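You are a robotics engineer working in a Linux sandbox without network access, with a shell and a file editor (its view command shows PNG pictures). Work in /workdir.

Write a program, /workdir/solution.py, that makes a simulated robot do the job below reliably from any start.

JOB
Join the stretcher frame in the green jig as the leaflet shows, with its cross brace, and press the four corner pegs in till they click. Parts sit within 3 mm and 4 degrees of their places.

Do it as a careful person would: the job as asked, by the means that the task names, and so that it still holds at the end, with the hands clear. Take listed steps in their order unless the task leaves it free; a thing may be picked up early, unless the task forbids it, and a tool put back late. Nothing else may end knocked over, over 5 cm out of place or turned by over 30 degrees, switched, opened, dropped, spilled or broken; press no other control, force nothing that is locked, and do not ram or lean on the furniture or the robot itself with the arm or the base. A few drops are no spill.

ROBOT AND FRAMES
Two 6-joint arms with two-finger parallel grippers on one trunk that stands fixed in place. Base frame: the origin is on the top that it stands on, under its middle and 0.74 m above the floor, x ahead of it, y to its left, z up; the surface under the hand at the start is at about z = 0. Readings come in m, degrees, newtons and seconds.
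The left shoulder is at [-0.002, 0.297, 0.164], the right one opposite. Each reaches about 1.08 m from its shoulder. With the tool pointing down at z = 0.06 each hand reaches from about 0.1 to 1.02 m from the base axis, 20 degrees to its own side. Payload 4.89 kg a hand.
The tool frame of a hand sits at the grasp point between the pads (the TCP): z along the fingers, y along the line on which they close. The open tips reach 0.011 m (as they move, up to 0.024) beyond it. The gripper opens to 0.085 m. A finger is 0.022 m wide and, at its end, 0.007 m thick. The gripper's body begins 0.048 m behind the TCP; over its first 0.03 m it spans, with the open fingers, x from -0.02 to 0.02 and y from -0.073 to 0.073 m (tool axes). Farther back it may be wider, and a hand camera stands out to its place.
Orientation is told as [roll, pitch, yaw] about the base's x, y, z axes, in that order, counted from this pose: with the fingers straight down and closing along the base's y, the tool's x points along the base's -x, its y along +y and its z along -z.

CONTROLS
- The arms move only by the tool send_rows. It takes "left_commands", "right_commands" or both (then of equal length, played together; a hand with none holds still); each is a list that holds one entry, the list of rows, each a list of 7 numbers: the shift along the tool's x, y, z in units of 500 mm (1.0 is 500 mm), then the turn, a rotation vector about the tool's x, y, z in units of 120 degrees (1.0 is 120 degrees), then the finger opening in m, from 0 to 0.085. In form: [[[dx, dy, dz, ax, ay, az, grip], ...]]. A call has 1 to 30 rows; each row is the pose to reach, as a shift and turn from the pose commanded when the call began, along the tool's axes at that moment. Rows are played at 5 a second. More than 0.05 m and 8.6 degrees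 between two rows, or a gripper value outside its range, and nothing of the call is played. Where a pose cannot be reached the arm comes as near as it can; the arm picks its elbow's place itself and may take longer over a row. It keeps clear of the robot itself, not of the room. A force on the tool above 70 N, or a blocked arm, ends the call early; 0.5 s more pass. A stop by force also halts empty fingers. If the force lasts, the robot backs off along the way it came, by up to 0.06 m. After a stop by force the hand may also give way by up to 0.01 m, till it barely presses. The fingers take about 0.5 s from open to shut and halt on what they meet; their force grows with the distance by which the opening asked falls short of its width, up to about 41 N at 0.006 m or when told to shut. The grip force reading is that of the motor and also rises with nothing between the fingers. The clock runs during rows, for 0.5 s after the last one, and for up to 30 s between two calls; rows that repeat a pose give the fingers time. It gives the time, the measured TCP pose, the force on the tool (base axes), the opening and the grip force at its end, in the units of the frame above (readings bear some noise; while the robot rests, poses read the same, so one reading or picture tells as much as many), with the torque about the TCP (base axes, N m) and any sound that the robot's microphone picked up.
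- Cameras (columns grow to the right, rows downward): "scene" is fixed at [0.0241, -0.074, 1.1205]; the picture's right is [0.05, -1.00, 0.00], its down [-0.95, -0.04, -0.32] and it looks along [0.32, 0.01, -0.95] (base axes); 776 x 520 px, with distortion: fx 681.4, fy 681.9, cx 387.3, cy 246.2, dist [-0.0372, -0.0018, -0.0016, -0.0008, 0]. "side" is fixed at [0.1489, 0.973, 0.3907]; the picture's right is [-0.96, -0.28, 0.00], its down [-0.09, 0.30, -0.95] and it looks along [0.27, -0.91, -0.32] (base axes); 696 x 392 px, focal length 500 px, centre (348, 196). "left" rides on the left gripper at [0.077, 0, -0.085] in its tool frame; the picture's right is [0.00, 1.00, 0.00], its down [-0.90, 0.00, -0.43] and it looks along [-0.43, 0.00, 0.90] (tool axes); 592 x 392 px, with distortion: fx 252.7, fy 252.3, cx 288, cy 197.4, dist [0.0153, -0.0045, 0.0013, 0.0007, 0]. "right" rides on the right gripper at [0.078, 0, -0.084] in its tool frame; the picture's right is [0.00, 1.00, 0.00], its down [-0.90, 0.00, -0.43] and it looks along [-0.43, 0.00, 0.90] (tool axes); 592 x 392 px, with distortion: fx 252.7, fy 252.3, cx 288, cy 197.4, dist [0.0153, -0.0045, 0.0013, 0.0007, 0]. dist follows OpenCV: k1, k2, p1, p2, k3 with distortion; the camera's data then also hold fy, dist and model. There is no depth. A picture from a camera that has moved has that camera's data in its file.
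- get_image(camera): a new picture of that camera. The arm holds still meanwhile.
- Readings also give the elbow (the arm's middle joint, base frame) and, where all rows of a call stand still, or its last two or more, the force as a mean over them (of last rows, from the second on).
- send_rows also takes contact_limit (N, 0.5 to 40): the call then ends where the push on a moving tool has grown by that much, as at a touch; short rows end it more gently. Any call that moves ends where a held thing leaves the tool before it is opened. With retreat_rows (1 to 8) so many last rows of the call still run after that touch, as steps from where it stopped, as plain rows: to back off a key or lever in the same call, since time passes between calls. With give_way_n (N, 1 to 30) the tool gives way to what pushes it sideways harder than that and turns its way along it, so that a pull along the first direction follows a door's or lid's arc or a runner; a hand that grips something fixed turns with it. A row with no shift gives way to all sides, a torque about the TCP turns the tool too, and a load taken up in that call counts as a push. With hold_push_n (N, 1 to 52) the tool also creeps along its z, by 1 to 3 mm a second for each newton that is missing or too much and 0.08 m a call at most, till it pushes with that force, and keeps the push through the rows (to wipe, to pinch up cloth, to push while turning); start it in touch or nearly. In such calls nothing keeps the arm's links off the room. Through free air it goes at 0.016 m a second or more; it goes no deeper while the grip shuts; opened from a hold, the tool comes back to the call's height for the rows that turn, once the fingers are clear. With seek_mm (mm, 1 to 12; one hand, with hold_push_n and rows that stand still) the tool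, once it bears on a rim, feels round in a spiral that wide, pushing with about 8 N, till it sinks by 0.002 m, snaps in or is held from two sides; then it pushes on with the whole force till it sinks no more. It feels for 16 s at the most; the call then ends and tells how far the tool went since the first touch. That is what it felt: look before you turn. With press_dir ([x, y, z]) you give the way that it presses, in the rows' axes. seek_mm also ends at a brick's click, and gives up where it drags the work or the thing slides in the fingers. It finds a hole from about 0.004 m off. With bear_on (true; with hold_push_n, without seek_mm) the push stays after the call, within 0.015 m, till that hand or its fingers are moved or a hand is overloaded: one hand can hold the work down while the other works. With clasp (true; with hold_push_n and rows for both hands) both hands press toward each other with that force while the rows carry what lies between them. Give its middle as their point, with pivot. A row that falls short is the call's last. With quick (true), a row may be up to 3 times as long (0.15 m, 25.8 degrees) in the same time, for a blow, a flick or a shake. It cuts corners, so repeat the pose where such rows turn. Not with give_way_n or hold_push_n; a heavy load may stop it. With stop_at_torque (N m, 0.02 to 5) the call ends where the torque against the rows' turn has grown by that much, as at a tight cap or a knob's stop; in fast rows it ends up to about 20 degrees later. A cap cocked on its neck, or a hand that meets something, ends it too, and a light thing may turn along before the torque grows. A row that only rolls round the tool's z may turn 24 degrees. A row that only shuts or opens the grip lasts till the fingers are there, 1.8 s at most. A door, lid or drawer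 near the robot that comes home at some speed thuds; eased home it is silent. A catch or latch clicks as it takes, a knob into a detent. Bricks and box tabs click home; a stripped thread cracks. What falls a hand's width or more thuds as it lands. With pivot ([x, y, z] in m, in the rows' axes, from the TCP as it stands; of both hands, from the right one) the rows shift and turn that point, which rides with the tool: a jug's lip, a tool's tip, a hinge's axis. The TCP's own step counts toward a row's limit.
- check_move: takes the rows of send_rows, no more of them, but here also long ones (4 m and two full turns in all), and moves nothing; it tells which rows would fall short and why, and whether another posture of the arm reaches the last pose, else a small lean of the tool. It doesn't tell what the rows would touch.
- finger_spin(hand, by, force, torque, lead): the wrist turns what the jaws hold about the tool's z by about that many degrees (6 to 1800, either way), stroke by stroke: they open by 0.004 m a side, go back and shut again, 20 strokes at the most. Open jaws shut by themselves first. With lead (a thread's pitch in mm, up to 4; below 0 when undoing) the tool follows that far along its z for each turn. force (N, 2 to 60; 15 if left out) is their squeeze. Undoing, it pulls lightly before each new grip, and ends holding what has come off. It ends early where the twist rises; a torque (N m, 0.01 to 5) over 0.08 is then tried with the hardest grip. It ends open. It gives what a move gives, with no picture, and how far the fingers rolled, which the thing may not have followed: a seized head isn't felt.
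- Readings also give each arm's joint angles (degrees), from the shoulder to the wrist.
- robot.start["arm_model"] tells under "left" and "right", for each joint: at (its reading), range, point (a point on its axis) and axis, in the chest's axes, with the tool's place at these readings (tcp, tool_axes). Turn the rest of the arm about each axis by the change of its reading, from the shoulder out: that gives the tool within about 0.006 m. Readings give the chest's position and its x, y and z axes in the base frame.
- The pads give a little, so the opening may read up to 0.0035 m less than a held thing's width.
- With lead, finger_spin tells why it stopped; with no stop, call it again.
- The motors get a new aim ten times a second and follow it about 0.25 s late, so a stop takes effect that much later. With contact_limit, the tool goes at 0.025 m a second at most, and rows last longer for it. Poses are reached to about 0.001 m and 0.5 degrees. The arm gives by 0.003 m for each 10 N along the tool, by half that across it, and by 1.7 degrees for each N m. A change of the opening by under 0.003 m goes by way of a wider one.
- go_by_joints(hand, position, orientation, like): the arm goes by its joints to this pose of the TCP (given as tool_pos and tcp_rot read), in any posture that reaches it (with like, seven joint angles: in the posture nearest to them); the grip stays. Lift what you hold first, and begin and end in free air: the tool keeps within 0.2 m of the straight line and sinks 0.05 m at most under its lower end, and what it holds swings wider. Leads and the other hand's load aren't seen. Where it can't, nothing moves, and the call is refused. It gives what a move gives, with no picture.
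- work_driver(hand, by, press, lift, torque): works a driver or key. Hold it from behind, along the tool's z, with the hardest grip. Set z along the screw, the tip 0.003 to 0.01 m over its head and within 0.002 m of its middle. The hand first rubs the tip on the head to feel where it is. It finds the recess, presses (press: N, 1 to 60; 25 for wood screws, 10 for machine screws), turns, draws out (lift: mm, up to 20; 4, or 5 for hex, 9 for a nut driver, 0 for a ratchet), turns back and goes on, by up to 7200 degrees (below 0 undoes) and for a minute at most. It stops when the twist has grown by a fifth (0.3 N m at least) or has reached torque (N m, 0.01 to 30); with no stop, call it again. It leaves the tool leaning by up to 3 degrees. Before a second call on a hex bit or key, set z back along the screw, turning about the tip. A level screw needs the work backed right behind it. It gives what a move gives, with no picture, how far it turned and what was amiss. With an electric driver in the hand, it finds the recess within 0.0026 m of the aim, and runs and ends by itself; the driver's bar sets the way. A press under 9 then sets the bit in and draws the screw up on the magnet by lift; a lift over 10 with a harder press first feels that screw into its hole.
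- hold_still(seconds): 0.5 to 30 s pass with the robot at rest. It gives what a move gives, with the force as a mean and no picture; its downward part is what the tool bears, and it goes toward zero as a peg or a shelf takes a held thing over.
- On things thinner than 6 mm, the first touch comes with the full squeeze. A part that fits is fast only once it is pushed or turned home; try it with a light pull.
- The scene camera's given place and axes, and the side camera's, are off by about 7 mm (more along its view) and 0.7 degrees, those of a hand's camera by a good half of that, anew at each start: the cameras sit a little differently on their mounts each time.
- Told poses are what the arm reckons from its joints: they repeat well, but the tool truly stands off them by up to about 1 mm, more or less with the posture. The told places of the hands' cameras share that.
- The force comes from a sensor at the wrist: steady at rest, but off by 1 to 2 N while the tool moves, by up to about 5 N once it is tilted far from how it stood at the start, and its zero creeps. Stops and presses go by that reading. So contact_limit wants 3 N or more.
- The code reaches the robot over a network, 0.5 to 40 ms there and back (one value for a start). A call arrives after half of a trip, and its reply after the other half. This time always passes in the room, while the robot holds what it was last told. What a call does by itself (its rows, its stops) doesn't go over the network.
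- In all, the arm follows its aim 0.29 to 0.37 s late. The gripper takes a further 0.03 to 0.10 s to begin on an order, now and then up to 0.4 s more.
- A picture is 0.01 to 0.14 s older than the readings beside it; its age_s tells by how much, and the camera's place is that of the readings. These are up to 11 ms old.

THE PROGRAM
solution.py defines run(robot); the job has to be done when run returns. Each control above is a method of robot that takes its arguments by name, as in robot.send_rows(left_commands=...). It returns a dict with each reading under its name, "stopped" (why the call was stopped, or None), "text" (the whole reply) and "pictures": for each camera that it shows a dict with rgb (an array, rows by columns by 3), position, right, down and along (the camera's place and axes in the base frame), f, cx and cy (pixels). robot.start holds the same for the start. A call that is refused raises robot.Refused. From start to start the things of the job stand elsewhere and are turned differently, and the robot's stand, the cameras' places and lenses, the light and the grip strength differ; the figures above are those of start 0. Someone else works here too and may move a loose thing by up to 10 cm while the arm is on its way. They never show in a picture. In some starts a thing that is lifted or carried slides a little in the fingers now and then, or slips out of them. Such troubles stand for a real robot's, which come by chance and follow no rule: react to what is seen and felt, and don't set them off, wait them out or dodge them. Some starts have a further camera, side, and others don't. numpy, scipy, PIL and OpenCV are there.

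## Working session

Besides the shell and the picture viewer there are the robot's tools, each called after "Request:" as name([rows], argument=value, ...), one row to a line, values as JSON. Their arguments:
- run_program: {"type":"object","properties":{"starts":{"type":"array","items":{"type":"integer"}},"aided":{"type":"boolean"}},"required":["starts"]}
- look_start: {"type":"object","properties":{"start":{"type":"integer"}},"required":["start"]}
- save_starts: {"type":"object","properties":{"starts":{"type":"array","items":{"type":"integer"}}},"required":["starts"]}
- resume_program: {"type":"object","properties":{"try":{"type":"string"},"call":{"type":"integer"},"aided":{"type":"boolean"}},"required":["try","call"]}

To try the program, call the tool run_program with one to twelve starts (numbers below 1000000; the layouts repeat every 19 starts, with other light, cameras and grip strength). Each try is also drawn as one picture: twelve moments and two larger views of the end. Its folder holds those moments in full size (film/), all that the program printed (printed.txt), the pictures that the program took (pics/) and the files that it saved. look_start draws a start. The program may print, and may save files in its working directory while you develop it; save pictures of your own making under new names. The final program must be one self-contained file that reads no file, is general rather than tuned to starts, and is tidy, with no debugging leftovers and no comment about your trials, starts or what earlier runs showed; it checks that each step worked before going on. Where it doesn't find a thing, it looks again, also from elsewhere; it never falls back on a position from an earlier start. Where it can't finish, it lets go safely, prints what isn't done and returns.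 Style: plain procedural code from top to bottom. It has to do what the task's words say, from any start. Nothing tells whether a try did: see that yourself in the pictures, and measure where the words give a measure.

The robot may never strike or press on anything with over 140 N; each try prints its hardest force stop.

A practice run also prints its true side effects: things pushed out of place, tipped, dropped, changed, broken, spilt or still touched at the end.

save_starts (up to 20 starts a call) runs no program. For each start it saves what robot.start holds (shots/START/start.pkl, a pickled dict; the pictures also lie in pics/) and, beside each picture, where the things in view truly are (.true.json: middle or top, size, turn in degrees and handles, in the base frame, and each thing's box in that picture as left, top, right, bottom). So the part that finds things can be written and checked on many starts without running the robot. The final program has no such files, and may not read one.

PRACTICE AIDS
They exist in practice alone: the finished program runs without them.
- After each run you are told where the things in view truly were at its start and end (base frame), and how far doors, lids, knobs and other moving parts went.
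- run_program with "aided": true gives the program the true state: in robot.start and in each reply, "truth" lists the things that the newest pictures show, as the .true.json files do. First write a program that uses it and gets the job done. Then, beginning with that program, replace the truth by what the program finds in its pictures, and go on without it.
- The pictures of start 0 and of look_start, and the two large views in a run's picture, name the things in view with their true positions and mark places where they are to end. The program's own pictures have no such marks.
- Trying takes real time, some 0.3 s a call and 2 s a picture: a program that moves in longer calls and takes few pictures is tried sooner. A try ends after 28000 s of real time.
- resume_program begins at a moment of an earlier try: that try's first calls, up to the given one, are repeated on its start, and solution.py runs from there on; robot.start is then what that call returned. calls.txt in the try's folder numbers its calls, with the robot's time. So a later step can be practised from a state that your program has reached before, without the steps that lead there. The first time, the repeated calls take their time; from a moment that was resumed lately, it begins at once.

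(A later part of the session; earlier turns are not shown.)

```bash
cd /workdir && cat src/p5_*.py
```

```text
# ---------------------------------------------------------------- finding the loose parts

PART_COUNTS = ((LONG_BAR, 2), (BRACE, 1), (SHORT_BAR, 2), (PEG, 4))
SEARCH_STEP, SEARCH_HEIGHT, DIRECTIONS = 0.0025, 0.025, 8
RESTING_HEIGHTS = (-0.005, 0.0, 0.014, 0.024, 0.034, 0.052)
FAIR_FIT, GOOD_FIT = 0.58, 0.75


def edge_maps(rgb, usable):
    """For each direction of the normal: near 1 on an edge, near 0 a few pixels away from any."""
    across, down = (cv2.Sobel(rgb, -1, *order, ksize=1) for order in ((1, 0), (0, 1)))
    xx, xy, yy = (np.mean(a * b, axis=-1) for a, b in ((across, across), (across, down), (down, down)))
    strength, angle = np.sqrt(xx + yy) / (rgb.mean(axis=-1) + 25), np.arctan2(2 * xy, xx - yy) / 2
    here = np.indices(strength.shape)[::-1].transpose(1, 2, 0)
    step = np.stack([np.cos(angle), np.sin(angle)], axis=-1)
    crest = (strength >= read_at(strength, here + step)) & (strength >= read_at(strength, here - step))
    trust = np.clip((strength - 0.03) / 0.05, 0, 1) * crest * (usable > 0.9)
    maps = []
    for k in range(DIRECTIONS):
        edges = (trust * np.clip(np.cos(2 * angle - 2 * np.pi * k / DIRECTIONS) * 4 - 2.5, 0, 1)).astype(np.float32)
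        spread = [weight * cv2.dilate(edges, cv2.getStructuringElement(cv2.MORPH_ELLIPSE, (size, size)))
                  for size, weight in ((1, 1.0), (3, 0.85), (5, 0.55), (7, 0.25))]
        maps.append(np.max(spread, axis=0))
    return np.stack(maps, axis=-1)


def rough_scores(views, shape, poses):
    """For each pose of the shape, by how much its edge samples find edges in the views."""
    samples, scores = shape.samples, np.zeros(len(poses))
    for view in views:
        if view.edges is None:
            view.edges = (edge_maps(view.rgb, view.free) - 0.35 * view.free[..., None]).astype(np.float16)
        local = (inverse(camera_pose(view)) @ poses).astype(np.float32)
        which, sample = np.nonzero(facing_samples(samples, inverse(local)[:, :3, 3]))
        pixels, ahead = (to_pixels(view, apply(local, samples[:, 0] + step * samples[:, 1])[which, sample])
                         for step in (0, 0.001))
        direction = np.arctan2(*(ahead - pixels).T[::-1]) * DIRECTIONS / np.pi + DIRECTIONS / 2
        column, row = np.clip(pixels.round(), 0, np.array(view.free.shape[::-1]) - 1).astype(int).T
        scores += np.bincount(which, view.edges[row, column, direction.round().astype(int) % DIRECTIONS], len(poses))
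    return scores


def seen_from_above(world, view, centre, radius):
    """The view drawn on a level grid: the grid's points, colours, and where a new part could show."""
    unexplained, eye = view.free.copy(), camera_pose(view)[:3, 3]
    for item in known_things(world):
        samples = visible_samples(view, item, [])
        ends = [project(view, apply(item.pose, samples[:, 0] + step * samples[:, 1])) for step in (-0.011, 0.011)]
        cv2.polylines(unexplained, list(np.stack(ends, axis=1).round().astype(np.int32)), False, 0, 5)
    for step in (0.02, SEARCH_STEP):
        ticks = np.arange(-radius, radius, step)
        grid = np.stack(np.meshgrid(centre[0] + ticks, centre[1] + ticks, [SEARCH_HEIGHT]), axis=-1)[:, :, 0]
        pixels, back = project(view, grid), inverse(world.leaflet.pose)
        usable = ~rays_hit(apply(back, grid.reshape(-1, 3)), apply(back, eye), LEAFLET.boxes, behind=True)
        usable = usable.reshape(grid.shape[:2]) & on_the_table(world, grid) & (unit(eye - grid)[..., 2] > 0.6)
        usable = usable * read_at(unexplained, pixels)
        if step > SEARCH_STEP and usable.any():
            centre = (grid[usable > 0].min(axis=0) + grid[usable > 0].max(axis=0)) / 2
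            radius = min(radius, length(grid[usable > 0] - centre).max() + 0.02)
    return grid, read_at(view.rgb, pixels), usable


def on_the_table(world, points):
    x, y = points[..., 0], points[..., 1]
    return (x > -0.05) & (x < world.far_wall - 0.025) & (y > world.right_wall + 0.02) & (y < world.board.pose[1, 3] + 0.68)


def peaks_of(scores, size, least):
    return np.nonzero((scores >= cv2.dilate(scores, np.ones((size, size)))) & (scores > least))


def peg_hints(grid, rgb, usable):
    """Small reddish spots, as (score, shapes, points)."""
    redness = np.log((rgb[..., 0] + 10) / (rgb[..., 1] + 10)).clip(0.15)
    spots = cv2.GaussianBlur(redness, (0, 0), 1.5) - cv2.GaussianBlur(redness, (0, 0), 6)
    scores = spots * cv2.GaussianBlur(usable, (0, 0), 2)
    return [(scores[k] * 4, (PEG,), grid[k][None]) for k in zip(*peaks_of(scores, 9, 0.06))]


def bar_hints(grid, rgb, usable):
    """Pairs of long parallel edges with cross edges at their ends, as (score, shapes, both ends)."""
    maps, size = cv2.split(edge_maps(rgb, usable)), len(grid)
    hints = []
    for angle in np.arange(0, 180, 2.5):
        rotation = cv2.getRotationMatrix2D((size / 2, size / 2), angle, 1)
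        ends, sides = (cv2.warpAffine(maps[(round(angle * DIRECTIONS / 180) + k) % DIRECTIONS], rotation, (size, size))
                       for k in (0, DIRECTIONS // 2))
        ends = cv2.dilate(cv2.blur(ends, (1, 7)), np.ones((1, 5)))
        for shapes in ((LONG_BAR,), (SHORT_BAR, BRACE)):
            half = round(shapes[0].bounds[1, 0] / SEARCH_STEP)
            lines = cv2.blur(sides, (2 * half, 1))
            scores = np.max([np.minimum(np.roll(lines, gap, 0), np.roll(lines, -gap, 0)) for gap in (4, 5, 6, 7)], axis=0)
            scores *= 0.6 + 0.25 * (np.roll(ends, half, 1) + np.roll(ends, -half, 1))
            for row, column in zip(*peaks_of(scores, 21, 0.3)):
                spot = grid[0, 0] + SEARCH_STEP * np.append(cv2.invertAffineTransform(rotation) @ (column, row, 1), 0)
                hints.append((scores[row, column], shapes, spot + np.outer((-1, 1), radial(angle)) * half * SEARCH_STEP))
    return hints


def on_sight_line(eye, point, height):
    return eye + (point - eye) * (height - eye[2]) / (point[2] - eye[2])


def guesses_for(shape, eye, points):
    """The ways in which the shape could lie so that it shows at the points."""
    guesses = []
    if shape is PEG:
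        stances = [(np.eye(4), SHAFT_LENGTH), (turn("x", 180), HEAD_HEIGHT)]
        stances += [(turn("z", angle) @ turn("x", 90), HEAD_RADIUS) for angle in range(0, 360, 30)]
        for (rotation, height), base in product(stances, RESTING_HEIGHTS[1:]):
            head = on_sight_line(eye, points[0], base + height + rotation[2, 2] * 0.004)
            guesses.append(pose(head) @ rotation @ shift(z=-0.004))
        return np.array(guesses)
    for roll, bases in product(range(0, 360, 45), product(RESTING_HEIGHTS, repeat=2)):
        half = np.abs(radial(roll)[:2]) @ shape.bounds[1, :0:-1]
        first, second = (on_sight_line(eye, point, base + 1.6 * half) - 0.6 * half * UP for point, base in zip(points, bases))
        along = unit(second - first)
        across = unit(np.cross(UP, along))
        guesses.append(pose((first + second) / 2, np.transpose([along, across, np.cross(along, across)])) @ turn("x", roll))
    return np.array(guesses)


def likely_poses(views, shape, guesses):
    """The best few different poses, from a random search round the guesses."""
    generator = np.random.default_rng(0)
    spread = np.array((0.002, 0.002, 0.002, 0.1, 0.1, 0) if shape is PEG else (0.006, 0.004, 0.003, 0.06, 0.01, 0.015))
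    for copies, keep, scale in ((5, 40, 1.0), (15, 30, 0.7), (15, 30, 0.4)):
        twists = generator.normal(0, 1, (len(guesses) * copies, 6)) * spread * scale
        twists[::copies] = 0
        nudges = np.tile(np.eye(4), (len(twists), 1, 1))
        nudges[:, :3, :3], nudges[:, :3, 3] = Rotation.from_rotvec(twists[:, 3:]).as_matrix(), twists[:, :3]
        guesses = np.repeat(guesses, copies, axis=0) @ nudges
        guesses = guesses[np.argsort(-rough_scores(views, shape, guesses))]
        stance = np.round(guesses[:, :3, 2] * 1.4) @ (1, 3, 9)
        rank = np.array([np.sum(stance[:k] == stance[k]) for k in range(len(guesses))])
        guesses, rank = guesses[rank < keep // 4][:keep], rank[rank < keep // 4][:keep]
    return guesses[rank == 0][:3]


def best_views(views, item, count):
    """The views that show the item best."""
    points = apply(item.pose, item.shape.samples[::5, 0])

    def worth(view):
        sight = camera_pose(view)[:3, 3] - item.pose[:3, 3]
        return read_at(view.free, project(view, points)).mean() * np.sqrt(view.focal[0] / length(sight)) * sight[2] / length(sight)
    ranked = sorted(views, key=worth, reverse=True)[:count]
    return [view for view in ranked if worth(view) > 0.35 * worth(ranked[0])]


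def lying_spread(part):
    """How the pose of a resting part may be wrong: hardly at all in height and slope if it lies flat."""
    upright = np.abs(part.pose[2, :3])
    if upright.max() < 0.9999:
        return np.array([0.01, 0.01, 0.01, 0.05, 0.05, 0.05])
    return np.concatenate([np.where(upright > 0.9, 0.0002, 0.01), np.where(upright > 0.9, 0.15, 0.002)])


def lay_flat(world, part):
    """Puts a part that nearly lies flat on something exactly so. Tells whether it rests on anything."""
    others, surface = known_things(world, part), part.shape.surface
    axis = np.abs(part.pose[2, :3]).argmax()
    top = part.pose[:3, axis] * np.sign(part.pose[2, axis])
    if part.shape is PEG and axis < 2:
        top = unit(UP - part.pose[2, 2] * part.pose[:3, 2])
        part.pose = pose(part.pose[:3, 3], np.transpose([top, np.cross(part.pose[:3, 2], top), part.pose[:3, 2]]))
    level = pose(part.pose[:3, 3], Rotation.from_rotvec(np.cross(top, UP)).as_matrix() @ part.pose[:3, :3])
    drops = np.arange(-0.006, 0.0061, 0.0005)
    gaps = distance_to_things(apply(level, surface) + drops[:, None, None] * UP, others).min(axis=1)
    swing = length(apply(level, surface) - apply(part.pose, surface)).max()
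    if swing < 0.0045 and gaps[0] < 0 < gaps[-1]:
        part.pose = shift(z=np.interp(0, np.maximum.accumulate(gaps), drops)) @ level
        return True
    points = apply(part.pose, surface)
    gaps = distance_to_things(points, others)
    return abs(gaps.min()) < 0.0045 and np.ptp(points[gaps < 0.0045, 2]) > 0.006


def follow_hint(world, views, eye, shapes, points):
    """The part that explains a hint best, or None."""
    found, others = [], known_things(world)
    for shape in shapes:
        guesses = guesses_for(shape, eye, points)
        chosen = best_views(views, thing(shape, guesses[7]), 4)
        for place in likely_poses(chosen[:3], shape, guesses) if len(chosen) > 1 else ():
            part = thing(shape, place)
            if refit(chosen, part, others, reaches=(4, 3, 2))[0] > 0.4 and lay_flat(world, part):
                part.fit, count = refit(chosen, part, others, lying_spread(part), (3, 2))
                part.merit = (part.fit - 0.45) * count
                lay_flat(world, part)
                found += [part] if part.fit > FAIR_FIT and part.merit > 12 else []
    return max(found, key=lambda part: part.merit, default=None)


def is_missing(world, shape):
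    have = [part for part in world.joined + world.loose + list(world.held.values()) if part and part.shape is shape]
    return any(kind is shape and len(have) < count for kind, count in PART_COUNTS)


def is_taken(world, points):
    """Whether a known part lies at one of the points."""
    return any(box_distance(apply(inverse(part.pose), points), part.shape.boxes).min() < 0.004
               for part in world.loose + world.joined)


def search_views(world, views, centre, radius, more_views=()):
    """Adds the missing parts that the views show round the centre to the loose parts."""
    hints = []
    for view in views:
        above = seen_from_above(world, view, centre, radius)
        bars = bar_hints(*above) if any(is_missing(world, shape) for shape in (LONG_BAR, SHORT_BAR, BRACE)) else []
        hints += [(*hint, camera_pose(view)[:3, 3]) for hint in peg_hints(*above) + bars]
    tried, doubtful = [], []
    for _, shapes, points, eye in sorted(hints, key=lambda hint: -hint[0]):
        middle = points.mean(axis=0)
        repeats = [other for kinds, spot, other in tried if kinds[0] is shapes[0] and length(spot - middle) < 0.03]
        if (not any(is_missing(world, shape) for shape in shapes) or len(tried) > 36 or len(repeats) > 1
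                or any(length(other - eye) < 0.01 for other in repeats)
                or is_taken(world, np.array([on_sight_line(eye, middle, z) for z in np.arange(0, 0.07, 0.005)]))):
            continue
        tried.append((shapes, middle, eye))
        part = follow_hint(world, [*views, *more_views], eye, shapes, points)
        if part and part.fit > GOOD_FIT and is_missing(world, part.shape) and not is_taken(world, part.pose[None, :3, 3]):
            world.loose.append(part)
            dbg("found", part.shape.name, part.pose[:3, 3], part.pose[2, :3].round(2), "%.2f" % part.fit)
        elif part:
            doubtful.append(part)
    for part in sorted(doubtful, key=lambda part: -part.fit):
        if is_missing(world, part.shape) and not is_taken(world, part.pose[None, :3, 3]):
            world.loose.append(part)
            dbg("doubtful", part.shape.name, part.pose[:3, 3], part.pose[2, :3].round(2), "%.2f" % part.fit)


def part_points(part):
    low, high = part.shape.bounds[:, 0] * 1.15
    return apply(part.pose, [(x, y, 0) for x in np.linspace(low, high, 7) for y in (-0.02, 0.02)])


def forget_moved_parts(world, views):
    """Strikes out the loose parts that the views should show and do not."""
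    for part in list(world.loose):
        trial = thing(part.shape, part.pose)
        share, count = refit(views, trial, known_things(world, part), lying_spread(part) * 0.3, (5, 3, 2))
        if share < 0.4 and count > (14 if part.shape is PEG else 35):
            world.loose = [other for other in world.loose if other is not part]
            world.lost.append(part)
            dbg("forgot", part.shape.name, part.pose[:3, 3], "%.2f" % share, count)


def search_round(world, centre, reach, distance):
    """Looks at a place from two sides and brings the loose parts there up to date."""
    views = []
    for _ in range(2):
        views.append(look_at(world, patch(shift(*centre[:2], 0.02), reach, reach), distance, views))
    forget_moved_parts(world, views)
    search_views(world, views, centre, reach + 0.2)


def survey(world, earlier, distance):
    """Looks over the table, zone by zone, and finds the loose parts."""
    views = []
    for x, y, half_x, half_y in ((0.02, 0.38, 0.2, 0.2), (0.08, -0.38, 0.18, 0.2), (-0.16, -0.22, 0.1, 0.22)):
        for _ in range(2):
            views.append(look_at(world, patch(world.board.pose @ shift(x, y), half_x, half_y), distance, views))
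    views.append(take_view(world, "scene"))
    if earlier:
        refine_cameras(world, earlier + views)
    forget_moved_parts(world, views[-1:])
    search_views(world, views, world.board.pose[:3, 3], 0.7, earlier)


def search_for_lost(world):
    """Looks round the places from which parts have gone."""
    while world.lost:
        part = world.lost.pop()
        for reach, distance in ((0.08, 0.2), (0.17, 0.3)):
            if is_missing(world, part.shape):
                search_round(world, part.pose[:3, 3], reach, distance)
        dbg("searched for", part.shape.name, part.pose[:3, 3], "still missing" if is_missing(world, part.shape) else "found")


def search_everywhere(world, shape):
    """Looks for a missing part all over the table, and then piece by piece."""
    survey(world, [], 0.26)
    for y, x in product((-0.22, 0, -0.46, 0.22, 0.46), (-0.02, -0.22, 0.2)):
        spot = apply(world.board.pose, (x, y, 0))
        if is_missing(world, shape) and on_the_table(world, spot) and (x < 0.1 or abs(y) > 0.2):
            search_round(world, spot, 0.12, 0.22)
    if is_missing(world, shape):
        raise Setback("a %s cannot be found" % shape.name)


def look_closely(world, old):
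    """Measures a loose part anew from close by, and what lies round it. None if it has gone."""
    shape, views = old.shape, []
    for _ in range(2):
        views.append(look_at(world, part_points(old), 0.17 if shape is PEG else 0.2, views))
    world.loose = [part for part in world.loose if part is not old]
    forget_moved_parts(world, views)
    ends = [(0, 0, 0.004)] if shape is PEG else [(x, 0, 0.003) for x in shape.bounds[:, 0]]
    part = follow_hint(world, views, camera_pose(views[-1])[:3, 3], (shape,), apply(old.pose, ends))
    if part and part.fit > 0.65 and not is_taken(world, part.pose[None, :3, 3]):
        part.tries = old.tries + 1
        world.loose.append(part)
    else:
        dbg("not confirmed", shape.name, old.pose[:3, 3], part and part.fit, views[0].number)
        part = None
        world.lost.append(old)
    if any(is_missing(world, kind) for kind, _ in PART_COUNTS):
        search_views(world, views, old.pose[:3, 3], 0.3)
    return part
```

```bash
cd /workdir && cat src/p6_*.py src/p7_*.py
```

```text
# ---------------------------------------------------------------- choosing grasps
# A grasp is the tool's pose in the part's frame, the width between the pads, and a cost.

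def pad_pose(width, pitch, lowest, corner=0.0):
    """The tool coming down z, pitched about its closing line, with its lowest corner at a height."""
    slant = np.sin(np.radians(pitch))
    rise = 0.011 * abs(slant) - corner * abs(slant)
    return (shift(z=lowest + rise) @ turn("y", pitch) @ shift(x=-corner * np.sign(slant))
            @ DOWN @ shift(z=-fingertip_reach(width)))


def bar_grasps(shape):
    half_length, half_width, half_height = shape.bounds[1]
    offsets = (-0.05, -0.035, 0.035, 0.05, -0.075, 0.075) if shape is LONG_BAR else (-0.012, -0.03, -0.052, 0.012, 0.03, 0.052)
    grasps = []
    for roll, offset, pitch, depth in product((0, 90, 180, 270), offsets, (0, -15, 15, -30, 30), (0.0145, 0.0085)):
        top, width = (half_width, 2 * half_height) if roll % 180 else (half_height, 2 * half_width)
        tool = turn("x", roll) @ shift(x=offset) @ pad_pose(width, pitch, top - depth)
        x, _, z = apply(inverse(tool), (LAP * (shape is LONG_BAR) - half_length, 0, 0)) - (0.077, 0, -0.085)
        end_out_of_sight = x > 0.17 * z
        cost = abs(offset) * 10 + abs(pitch) / 25 + 1.5 * (depth < 0.012) + 3 * end_out_of_sight
        grasps.append(Record(pose=tool, width=width, cost=cost))
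    return grasps


def peg_grasps():
    head, shaft = 2 * HEAD_RADIUS, 2 * SHAFT_RADIUS
    grasps = [Record(pose=pad_pose(head, pitch, 0.002, abs(pitch) / 6000), width=head, cost=abs(pitch) / 15)
              for pitch in (0, -10, 10, -20, 20, -30, 30)]
    grasps += [Record(pose=pad_pose(head, pitch, -0.0048), width=head, cost=4.0) for pitch in (-55, 55)]
    grasps += [Record(pose=turn("y", 180) @ pad_pose(shaft, pitch, 0.004, abs(pitch) / 6000), width=shaft, cost=abs(pitch) / 15)
               for pitch in (0, -15, 15, -30, 30)]
    grasps += [Record(pose=turn("y", side) @ shift(x=np.sign(side) * 0.0145) @ pad_pose(shaft, pitch, -0.0055),
                      width=shaft, cost=abs(pitch) / 10)
               for side in (-90, 90) for pitch in (0, np.sign(side) * 12)]
    grasps += [Record(pose=turn("y", side) @ shift(x=-np.sign(side) * offset) @ pad_pose(head, 0, -0.0055), width=head, cost=1.0)
               for side in (-90, 90) for offset in (-0.002, 0.0055, 0.013)]
    return grasps


MEETING_GAP = 0.09
GRASPS = {shape.name: peg_grasps() if shape is PEG else bar_grasps(shape) for shape, _ in PART_COUNTS}


def same_poses(shape, place):
    """The poses in which the shape fills the same space."""
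    return place @ np.array([turn("z", angle) for angle in range(0, 360, 15 if shape is PEG else 180)])


def gripper_points(opening):
    boxes = gripper_boxes(opening)
    fingers = boxes[:, 1, 2] > -0.001
    return np.concatenate([surface_points(boxes[fingers], 0.007), surface_points(boxes[~fingers], 0.018),
                           surface_points(WRIST_AND_CAMERA, 0.018)])


def finger_room(tools, opening, things):
    """For each pose of the tool, how far the gripper stays from the table and the things."""
    return distance_to_things(apply(tools, gripper_points(opening)), things).min(axis=-1)


def raised(tool, height):
    """The tool drawn up by a height, square to its closing line so that the fingers pass the part."""
    way = unit(UP - tool[..., 2:3, 1] * tool[..., :3, 1])
    lifted = np.array(tool)
    lifted[..., :3, 3] += way * (height / np.maximum(way[..., 2], 0.5))[..., None]
    return lifted


def over(tool):
    """The pose above a grasp from which the tool can travel."""
    return raised(tool, np.maximum(TRAVEL_HEIGHT + 0.04 - tool[..., 2, 3], 0.04))


def access_costs(world, hand, shape, grasp, tools, things):
    """For each pose of the tool, the cost of coming down to it with that grasp, and the opening for it."""
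    costs, openings = np.full(len(tools), np.inf), np.zeros(len(tools))
    chosen = np.flatnonzero((tools[:, 2, 2] < -0.55) & ~np.isnan(postures_for(hand, tools)).any(axis=1))
    if not len(chosen):
        return costs, openings
    ways = np.array([tools[chosen], raised(tools[chosen], np.full(len(chosen), 0.02)), over(tools[chosen])])
    postures, load = postures_for(hand, ways), thing(shape, inverse(grasp.pose))
    rooms = [spare_room(world, hand, postures, aside, load).reshape(3, -1).min(axis=0) for aside in (RESTING, FOLDED)]
    room = np.maximum(*rooms)
    base = (1.5 * (rooms[0] < 0.002) + 40 * np.maximum(0.025 - room, 0) + 3 * (1 + tools[chosen, 2, 2])
            + 0.002 * np.abs(postures[:len(chosen), 5]) + 3 * np.maximum(-MIRROR[hand][1, 1] * tools[chosen, 1, 3], 0))
    fine = room > 0.002
    for play_each_side, penalty in ((0.007, 0), (0.003, 1.5)) if fine.any() else ():
        opening = grasp.width + 2 * play_each_side
        clear = finger_room(ways[:2, fine], opening, things).min(axis=0)
        cost = np.where(clear > 0.001, base[fine] + penalty + 400 * np.maximum(0.003 - clear, 0), np.inf)
        better = cost < costs[chosen[fine]]
        costs[chosen[fine][better]], openings[chosen[fine][better]] = cost[better], opening
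    return costs, openings


def best_access(world, hand, shape, grasp, places, things):
    """The cheapest way to hold a part with that grasp at one of the places, or None."""
    poses = np.concatenate([same_poses(shape, place) for place in places])
    costs, openings = access_costs(world, hand, shape, grasp, poses @ grasp.pose, things)
    best = costs.argmin()
    if np.isinf(costs[best]):
        return None
    return Record(hand=hand, grasp=grasp, pose=poses[best], opening=openings[best], cost=costs[best] + grasp.cost,
                  place=best * len(places) // len(poses))


def accesses(world, hand, shape, places, things):
    options = [best_access(world, hand, shape, grasp, places, things) for grasp in GRASPS[shape.name]]
    return sorted((option for option in options if option), key=lambda option: option.cost)


def gripper_thing(tool, opening):
    return thing(make_shape("gripper", np.concatenate([gripper_boxes(opening), WRIST_AND_CAMERA]), []), tool)


def plan_meeting(world, giver, shape, held, takings):
    """Where the giver should hold the part out, and how the other hand should take it; or None."""
    taker, generator, best = OTHER[giver], np.random.default_rng(0), None
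    blocker = [gripper_thing(shift(z=1) @ held.pose @ shift(z=-back), held.width + 0.012) for back in (0, 0.03)]
    pairs = []
    for taking in takings:
        grasps = same_poses(shape, np.eye(4))[::3 if shape is PEG else 1] @ taking.grasp.pose
        ways = shift(z=1) @ np.array([grasps @ shift(z=-back) for back in (0, 0.03, 0.06)])
        clear = finger_room(ways, taking.grasp.width + 0.014, blocker).min(axis=0)
        pairs += [(taking.cost + 60 * max(0.02 - room, 0), taking.grasp, grasp)
                  for room, grasp in zip(clear, grasps) if room > 0.004]
    count = 5000
    poses = np.tile(np.eye(4), (count, 1, 1))
    poses[:, :3, :3] = Rotation.from_quat(generator.normal(size=(count, 4))).as_matrix()
    poses[:, :3, 3] = generator.uniform((-0.17, -0.25, 0.12), (0.05, 0.25, 0.3), (count, 3)) + world.board.pose[:3, 3]
    for cost, grasp, taken in sorted(pairs, key=lambda pair: pair[0])[:10]:
        postures = [postures_for(hand, poses @ tool @ shift(z=-back))
                    for hand, tool in ((giver, held.pose), (taker, taken)) for back in (0, MEETING_GAP)]
        fine = np.flatnonzero(((np.array(postures) > JOINT_LOW) & (np.array(postures) < JOINT_HIGH)).all(axis=(0, 2)))[:200]
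        if not len(fine):
            continue
        gives, takes = [each[fine] for each in postures[:2]], [each[fine] for each in postures[2:]]
        room = np.min([spare_room(world, giver, each, takes[0], thing(shape, inverse(held.pose)), True) for each in gives]
                      + [spare_room(world, taker, each, gives[0], thing(shape, inverse(taken)), True) for each in takes], axis=0)
        lowest = np.min([arm_spheres(hand, each, 0.05)[0][:, 20:, 2].min(axis=1)
                         for hand, group in ((giver, gives), (taker, takes)) for each in group], axis=0)
        effort = np.abs(gives[0] - RESTING).sum(axis=1) + np.abs(takes[0] - RESTING).sum(axis=1)
        total = cost + 60 * np.maximum(0.03 - room, 0) + 0.003 * effort + 6 * poses[fine, 2, 3]
        total[(room < 0.003) | (lowest < TRAVEL_HEIGHT + 0.045)] = np.inf
        if total.min() < (best.cost if best else np.inf):
            best = Record(cost=total.min(), pose=poses[fine[total.argmin()]], taken=taken, width=grasp.width)
    return best


def plan_pick(world, part, places):
    """How to pick the part up: best so that it can go straight to a place, else by way of the other hand.

    Failing both, any grasp will do to put it down elsewhere. None if there is no grasp at all.
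    The more tries have failed, the more freely another grasp is chosen.
    """
    things = known_things(world, part)
    picks = [pick for hand in HANDS for pick in accesses(world, hand, part.shape, [part.pose], things)]
    for pick, chance in zip(picks, np.random.default_rng(part.tries).random(len(picks))):
        pick.cost += chance * (part.tries - 1) * 2
    picks.sort(key=lambda pick: pick.cost)
    placings = {hand: accesses(world, hand, part.shape, places, things) if places and picks else [] for hand in HANDS}
    direct = [(pick.cost + placing.cost, pick) for pick in picks for placing in placings[pick.hand]
              if placing.grasp is pick.grasp]
    if direct:
        return min(direct, key=lambda option: option[0])[1]
    for pick in picks[:12]:
        if plan_meeting(world, pick.hand, part.shape, pick.grasp, placings[OTHER[pick.hand]]):
            return pick
    return picks[0] if picks else None


def plan_press(world, point, things):
    """The hand, and the pose of its tool, to press on a point with closed fingers."""
    presses = [Record(pose=pad_pose(0.0, pitch, 0.0), width=0.0, cost=abs(pitch) / 6) for pitch in (0, -12, 12)]
    options = []
    for hand, press in product(HANDS, presses):
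        tools = same_poses(PEG, shift(*point)) @ press.pose
        effort = np.abs(postures_for(hand, tools) - posture(world, hand)).sum(axis=1) / 150
        costs = access_costs(world, hand, PEG, press, tools, things)[0] + press.cost + np.nan_to_num(effort)
        options.append((costs.min(), hand, tools[costs.argmin()]))
    cost, hand, tool = min(options, key=lambda option: option[0])
    if np.isinf(cost):
        raise Setback("no hand can press there")
    return hand, tool


# ---------------------------------------------------------------- picking up, passing on, putting down
# The pose of a held part is relative to the tool.

TOUCH = 5.0
PADS = shift(z=0.017)
SLIDES = np.array([shift(x / 1000, 0, z / 1000) @ PADS @ turn("y", angle) @ inverse(PADS)
                   for x, z, angle in product(range(-30, 31, 3), range(-6, 13, 3), range(-30, 31, 3))])
BAR_IN_HAND = np.array([0.004, 0.0003, 0.003, 0.003, 0.05, 0.003])
PEG_IN_HAND = np.array([0.001, 0.0003, 0.0006, 0.003, 0.012, 0.003])


def is_gripping(world, hand, width):
    return -0.004 < finger_gap(world, hand) - width < 0.003


def grip(world, hand, part, width):
    """Shuts the fingers on the part, or opens them again if it is not between them."""
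    opening = world.opening[hand]
    set_opening(world, hand, 0)
    if not is_gripping(world, hand, width):
        dbg("grip gap", finger_gap(world, hand), width)
        set_opening(world, hand, opening)
        raise Setback("the fingers did not get the %s" % part.shape.name)
    world.held[hand] = Record(shape=part.shape, pose=inverse(tool_pose(world, hand)) @ part.pose, width=width,
                              tries=part.tries, failures=0)


def let_go(world, hand, opening):
    """Opens the fingers, and returns the part with the pose in which it was left."""
    held, world.held[hand] = world.held[hand], None
    part = thing(held.shape, tool_pose(world, hand) @ held.pose)
    part.tries = held.tries
    set_opening(world, hand, opening)
    return part


def grasp_of(held):
    return Record(pose=inverse(held.pose), width=held.width, cost=0.0)


def squared(place):
    """A held part's pose, centred between the pads and flat against them."""
    axis = place[:3, np.abs(place[1, :3]).argmax()]
    rotation = Rotation.align_vectors([(0, 1, 0)], [axis * np.sign(axis[1])])[0].as_matrix()
    return pose(place[:3, 3] * (1, 0, 1), rotation @ place[:3, :3])


def measure_held(world, hand):
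    """Finds how the part sits between the fingers, where it may have slid. Returns the picture."""
    held, view = world.held[hand], take_view(world, hand)
    slid = SLIDES @ squared(held.pose)
    guesses = [squared(held.pose), *slid[np.argsort(-rough_scores([view], held.shape, view.pose @ slid))[:3]]]
    fits = []
    for guess, head_start in zip(guesses, (0.25 if held.shape is PEG else 0.08, 0, 0, 0)):
        part, pads = thing(held.shape, view.pose @ guess), Record(pose=view.pose @ PADS)
        adjust([view], [part], [], [([pads, part], PEG_IN_HAND if held.shape is PEG else BAR_IN_HAND)], (6, 4, 3, 2, 2))
        share, count = agreement([view], part, [])
        fits.append((share * count / (count + 4) + head_start, inverse(view.pose) @ part.pose))
    share, place = max(fits, key=lambda fit: fit[0])
    dbg("held", view.number, np.round([f[0] for f in fits], 2), count, tw(place @ inverse(held.pose), PADS))
    if share < 0.5:
        raise Setback("the %s cannot be made out between the fingers" % held.shape.name)
    held.pose = place
    return view


def move_freely(world, hand, goal):
    """A slow straight move on which nothing should be touched."""
    if move_straight(world, hand, goal, step=0.02, contact_limit=TOUCH):
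        raise Setback("the %s hand was stopped: %s" % (hand, world.readings["stopped"]))


def rise(world, hand):
    """Draws the tool up to where it can travel."""
    if move_straight(world, hand, over(tool_pose(world, hand)), step=0.015):
        raise Setback("the %s hand was stopped: %s" % (hand, world.readings["stopped"]))


def rise_both(world):
    for hand in HANDS:
        if tool_pose(world, hand)[2, 3] < TRAVEL_HEIGHT + 0.035:
            rise(world, hand)


def drag_clear(world, part):
    """Presses on a part that cannot be gripped where it lies, and draws it to where it has more room."""
    things, points, middle = known_things(world, part), apply(part.pose, part.shape.surface), part.pose[:3, 3]
    top = points[length(points[:, :2] - middle[:2]) < 0.014, 2].max()
    ways = np.array([radial(angle) * distance for angle in range(0, 360, 15) for distance in (0.02, 0.035, 0.05)])
    blocked = np.min([distance_to_things(points + 0.003 * UP + share * ways[:, None], things) for share in (0.3, 0.6, 1)], axis=(0, 2)) < 0
    spine = apply(part.pose, np.outer(np.linspace(*part.shape.bounds[:, 0] * 0.6, 5), (1, 0, 0))) - 0.003 * UP
    round_it = np.concatenate([spine + radial(angle) * radius for angle in range(0, 360, 30) for radius in (0.02, 0.028, 0.036)])
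    room = (distance_to_things(round_it + ways[:, None], things) > 0.001).mean(axis=1)
    worth = room - 0.3 * length(middle + ways - world.jig.pose[:3, 3]) - 0.6 * length(ways) - 9 * blocked
    way = ways[np.argmax(worth + np.random.default_rng(part.tries).normal(0, 0.003 * part.tries, len(ways)))]
    spot = np.append(middle[:2], top) + (0.005 * part.pose[:3, 2] * (1, 1, 0) - 0.005 * unit(way) if part.shape is PEG else 0)
    hand, tool = plan_press(world, spot, things)
    dbg("drag", part.shape.name, middle, way, hand)
    world.opening[hand] = 0.0
    travel(world, hand, over(tool), [tool, shift(*way) @ tool])
    if move_straight(world, hand, shift(z=-0.011) @ tool, step=0.02, contact_limit=TOUCH):
        touching = tool_pose(world, hand)
        play(world, hand, [touching] * 4 + poses_between(touching, shift(*way) @ touching, 0.005), hold_push_n=5)
        dbg("dragged", tw(inverse(touching) @ tool_pose(world, hand)), world.readings[hand + "_ft_force"])
        part.pose = shift(*way) @ part.pose
    rise(world, hand)


def pick_up(world, part, places):
    pick = plan_pick(world, part, places) if part.tries % 4 else None
    if pick is None:
        return drag_clear(world, part)
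    hand, grasp, part.pose = pick.hand, pick.grasp.pose, pick.pose
    dbg("pick", part.shape.name, part.pose[:3, 3], part.pose[2, :3].round(2), "fit %.2f" % part.fit, hand, "cost %.1f" % pick.cost, pick.opening)
    world.opening[hand] = pick.opening
    travel(world, hand, over(part.pose @ grasp), [part.pose @ grasp])
    before = part.pose  # dbg(
    share, count = refit([take_view(world, hand)], part, known_things(world, part), lying_spread(part) * 0.1, (4, 3, 2))
    dbg("hover %.2f" % share, count, tw(inverse(before) @ part.pose))
    if share < 0.45 and count > 12:
        raise Setback("the %s is no longer where it was" % part.shape.name)
    move_exactly(world, hand, over(part.pose @ grasp))
    move_freely(world, hand, part.pose @ grasp)
    grip(world, hand, part, pick.grasp.width)
    world.loose = [other for other in world.loose if other is not part]
    rise(world, hand)


def hand_over(world, giver, meeting):
    """The other hand takes the part with a grasp in which it can be joined."""
    taker, held, back = OTHER[giver], world.held[giver], shift(z=-MEETING_GAP)
    giving = meeting.pose @ inverse(held.pose)
    dbg("meet", meeting.pose[:3, 3], postures_for(giver, giving).round(), postures_for(taker, meeting.pose @ meeting.taken).round())
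    travel(world, giver, giving @ back, [giving])
    world.opening[taker] = meeting.width + 0.014
    go_to_posture(world, taker, postures_for(taker, meeting.pose @ meeting.taken @ back)[0])
    try:
        move_freely(world, giver, giving)
        measure_held(world, giver)
        part = thing(held.shape, tool_pose(world, giver) @ held.pose)
        part.tries, fingers = held.tries, gripper_thing(tool_pose(world, giver), held.width)
        for gap in (0.03, 0.0):
            before = part.pose  # dbg(
            share, count = refit([take_view(world, taker)], part, [fingers], ANY_WAY * 0.12, (6, 4, 3, 2))
            dbg("taker sees %.2f" % share, count, tw(inverse(before) @ part.pose))
            if share < 0.35 and count > 20:
                raise Setback("the other hand does not see the %s" % part.shape.name)
            move_freely(world, taker, part.pose @ meeting.taken @ shift(z=-gap))
        grip(world, taker, part, meeting.width)
        dbg("forces", world.readings["left_ft_force"], world.readings["right_ft_force"])
        let_go(world, giver, held.width + 0.012)
    finally:
        for hand in sorted(HANDS, key=lambda hand: world.held[hand] is not None):
            move_straight(world, hand, tool_pose(world, hand) @ back, step=0.015)
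    go_to_posture(world, giver, RESTING)


def free_places(world, shape, stance):
    """Poses in which the shape would rest, turned like the stance, with room round it."""
    corners = apply(stance, shape.surface)
    footprint = surface_points([box(*(np.abs(corners[:, :2]).max(axis=0) + 0.012), 0)], 0.016)
    spots = np.array([world.board.pose @ shift(x, y, z) @ turn("z", angle) for x, y, z, angle in
                      product(np.arange(-0.1, 0.21, 0.05), np.arange(-0.5, 0.56, 0.05), (0, -BOARD_HEIGHT), range(0, 360, 45))])
    points = apply(spots, footprint)
    free = (on_the_table(world, points) & (np.abs(distance_to_things(points, known_things(world))) < 0.002)
            & (distance_to_things(points + 0.012 * UP, known_things(world)) > 0.011)).all(axis=1)
    spots = spots[free][np.argsort(length(spots[free][:, :3, 3] - world.jig.pose[:3, 3]), kind="stable")[:60]]
    return spots @ shift(z=-corners[:, 2].min()) @ stance


def put_down(world, hand):
    """Lays the held part on a free spot, the right way up if the grasp allows."""
    held = world.held[hand]
    as_held = pose(rotation=(DOWN @ held.pose)[:3, :3])
    for stance in [turn("x", roll) for roll in (0, 90, 180, 270)] + [as_held]:
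        places = free_places(world, held.shape, stance)[::3 if held.shape is PEG else 1]
        access = len(places) and best_access(world, hand, held.shape, grasp_of(held), places, known_things(world))
        if access:
            tool = access.pose @ access.grasp.pose
            dbg("put down at", access.pose[:3, 3], access.pose[2, :3])
            travel(world, hand, over(tool), [tool])
            move_straight(world, hand, shift(z=-0.003) @ tool, step=0.02, contact_limit=3)
            world.loose.append(let_go(world, hand, access.opening))
            return rise(world, hand)
    raise Setback("there is no place to put the %s down" % held.shape.name)


def recover(world):
    """After a setback: notes what has left the fingers and brings the hands up."""
    world.readings = world.robot.hold_still(seconds=1.0)
    for hand in HANDS:
        if world.held[hand] and not is_gripping(world, hand, world.held[hand].width):
            part = let_go(world, hand, world.held[hand].width + 0.012)
            world.lost.append(part)
            world.frame_in_doubt = bool(world.joined)
            print("The %s has left the fingers." % part.shape.name)
    rise_both(world)
```

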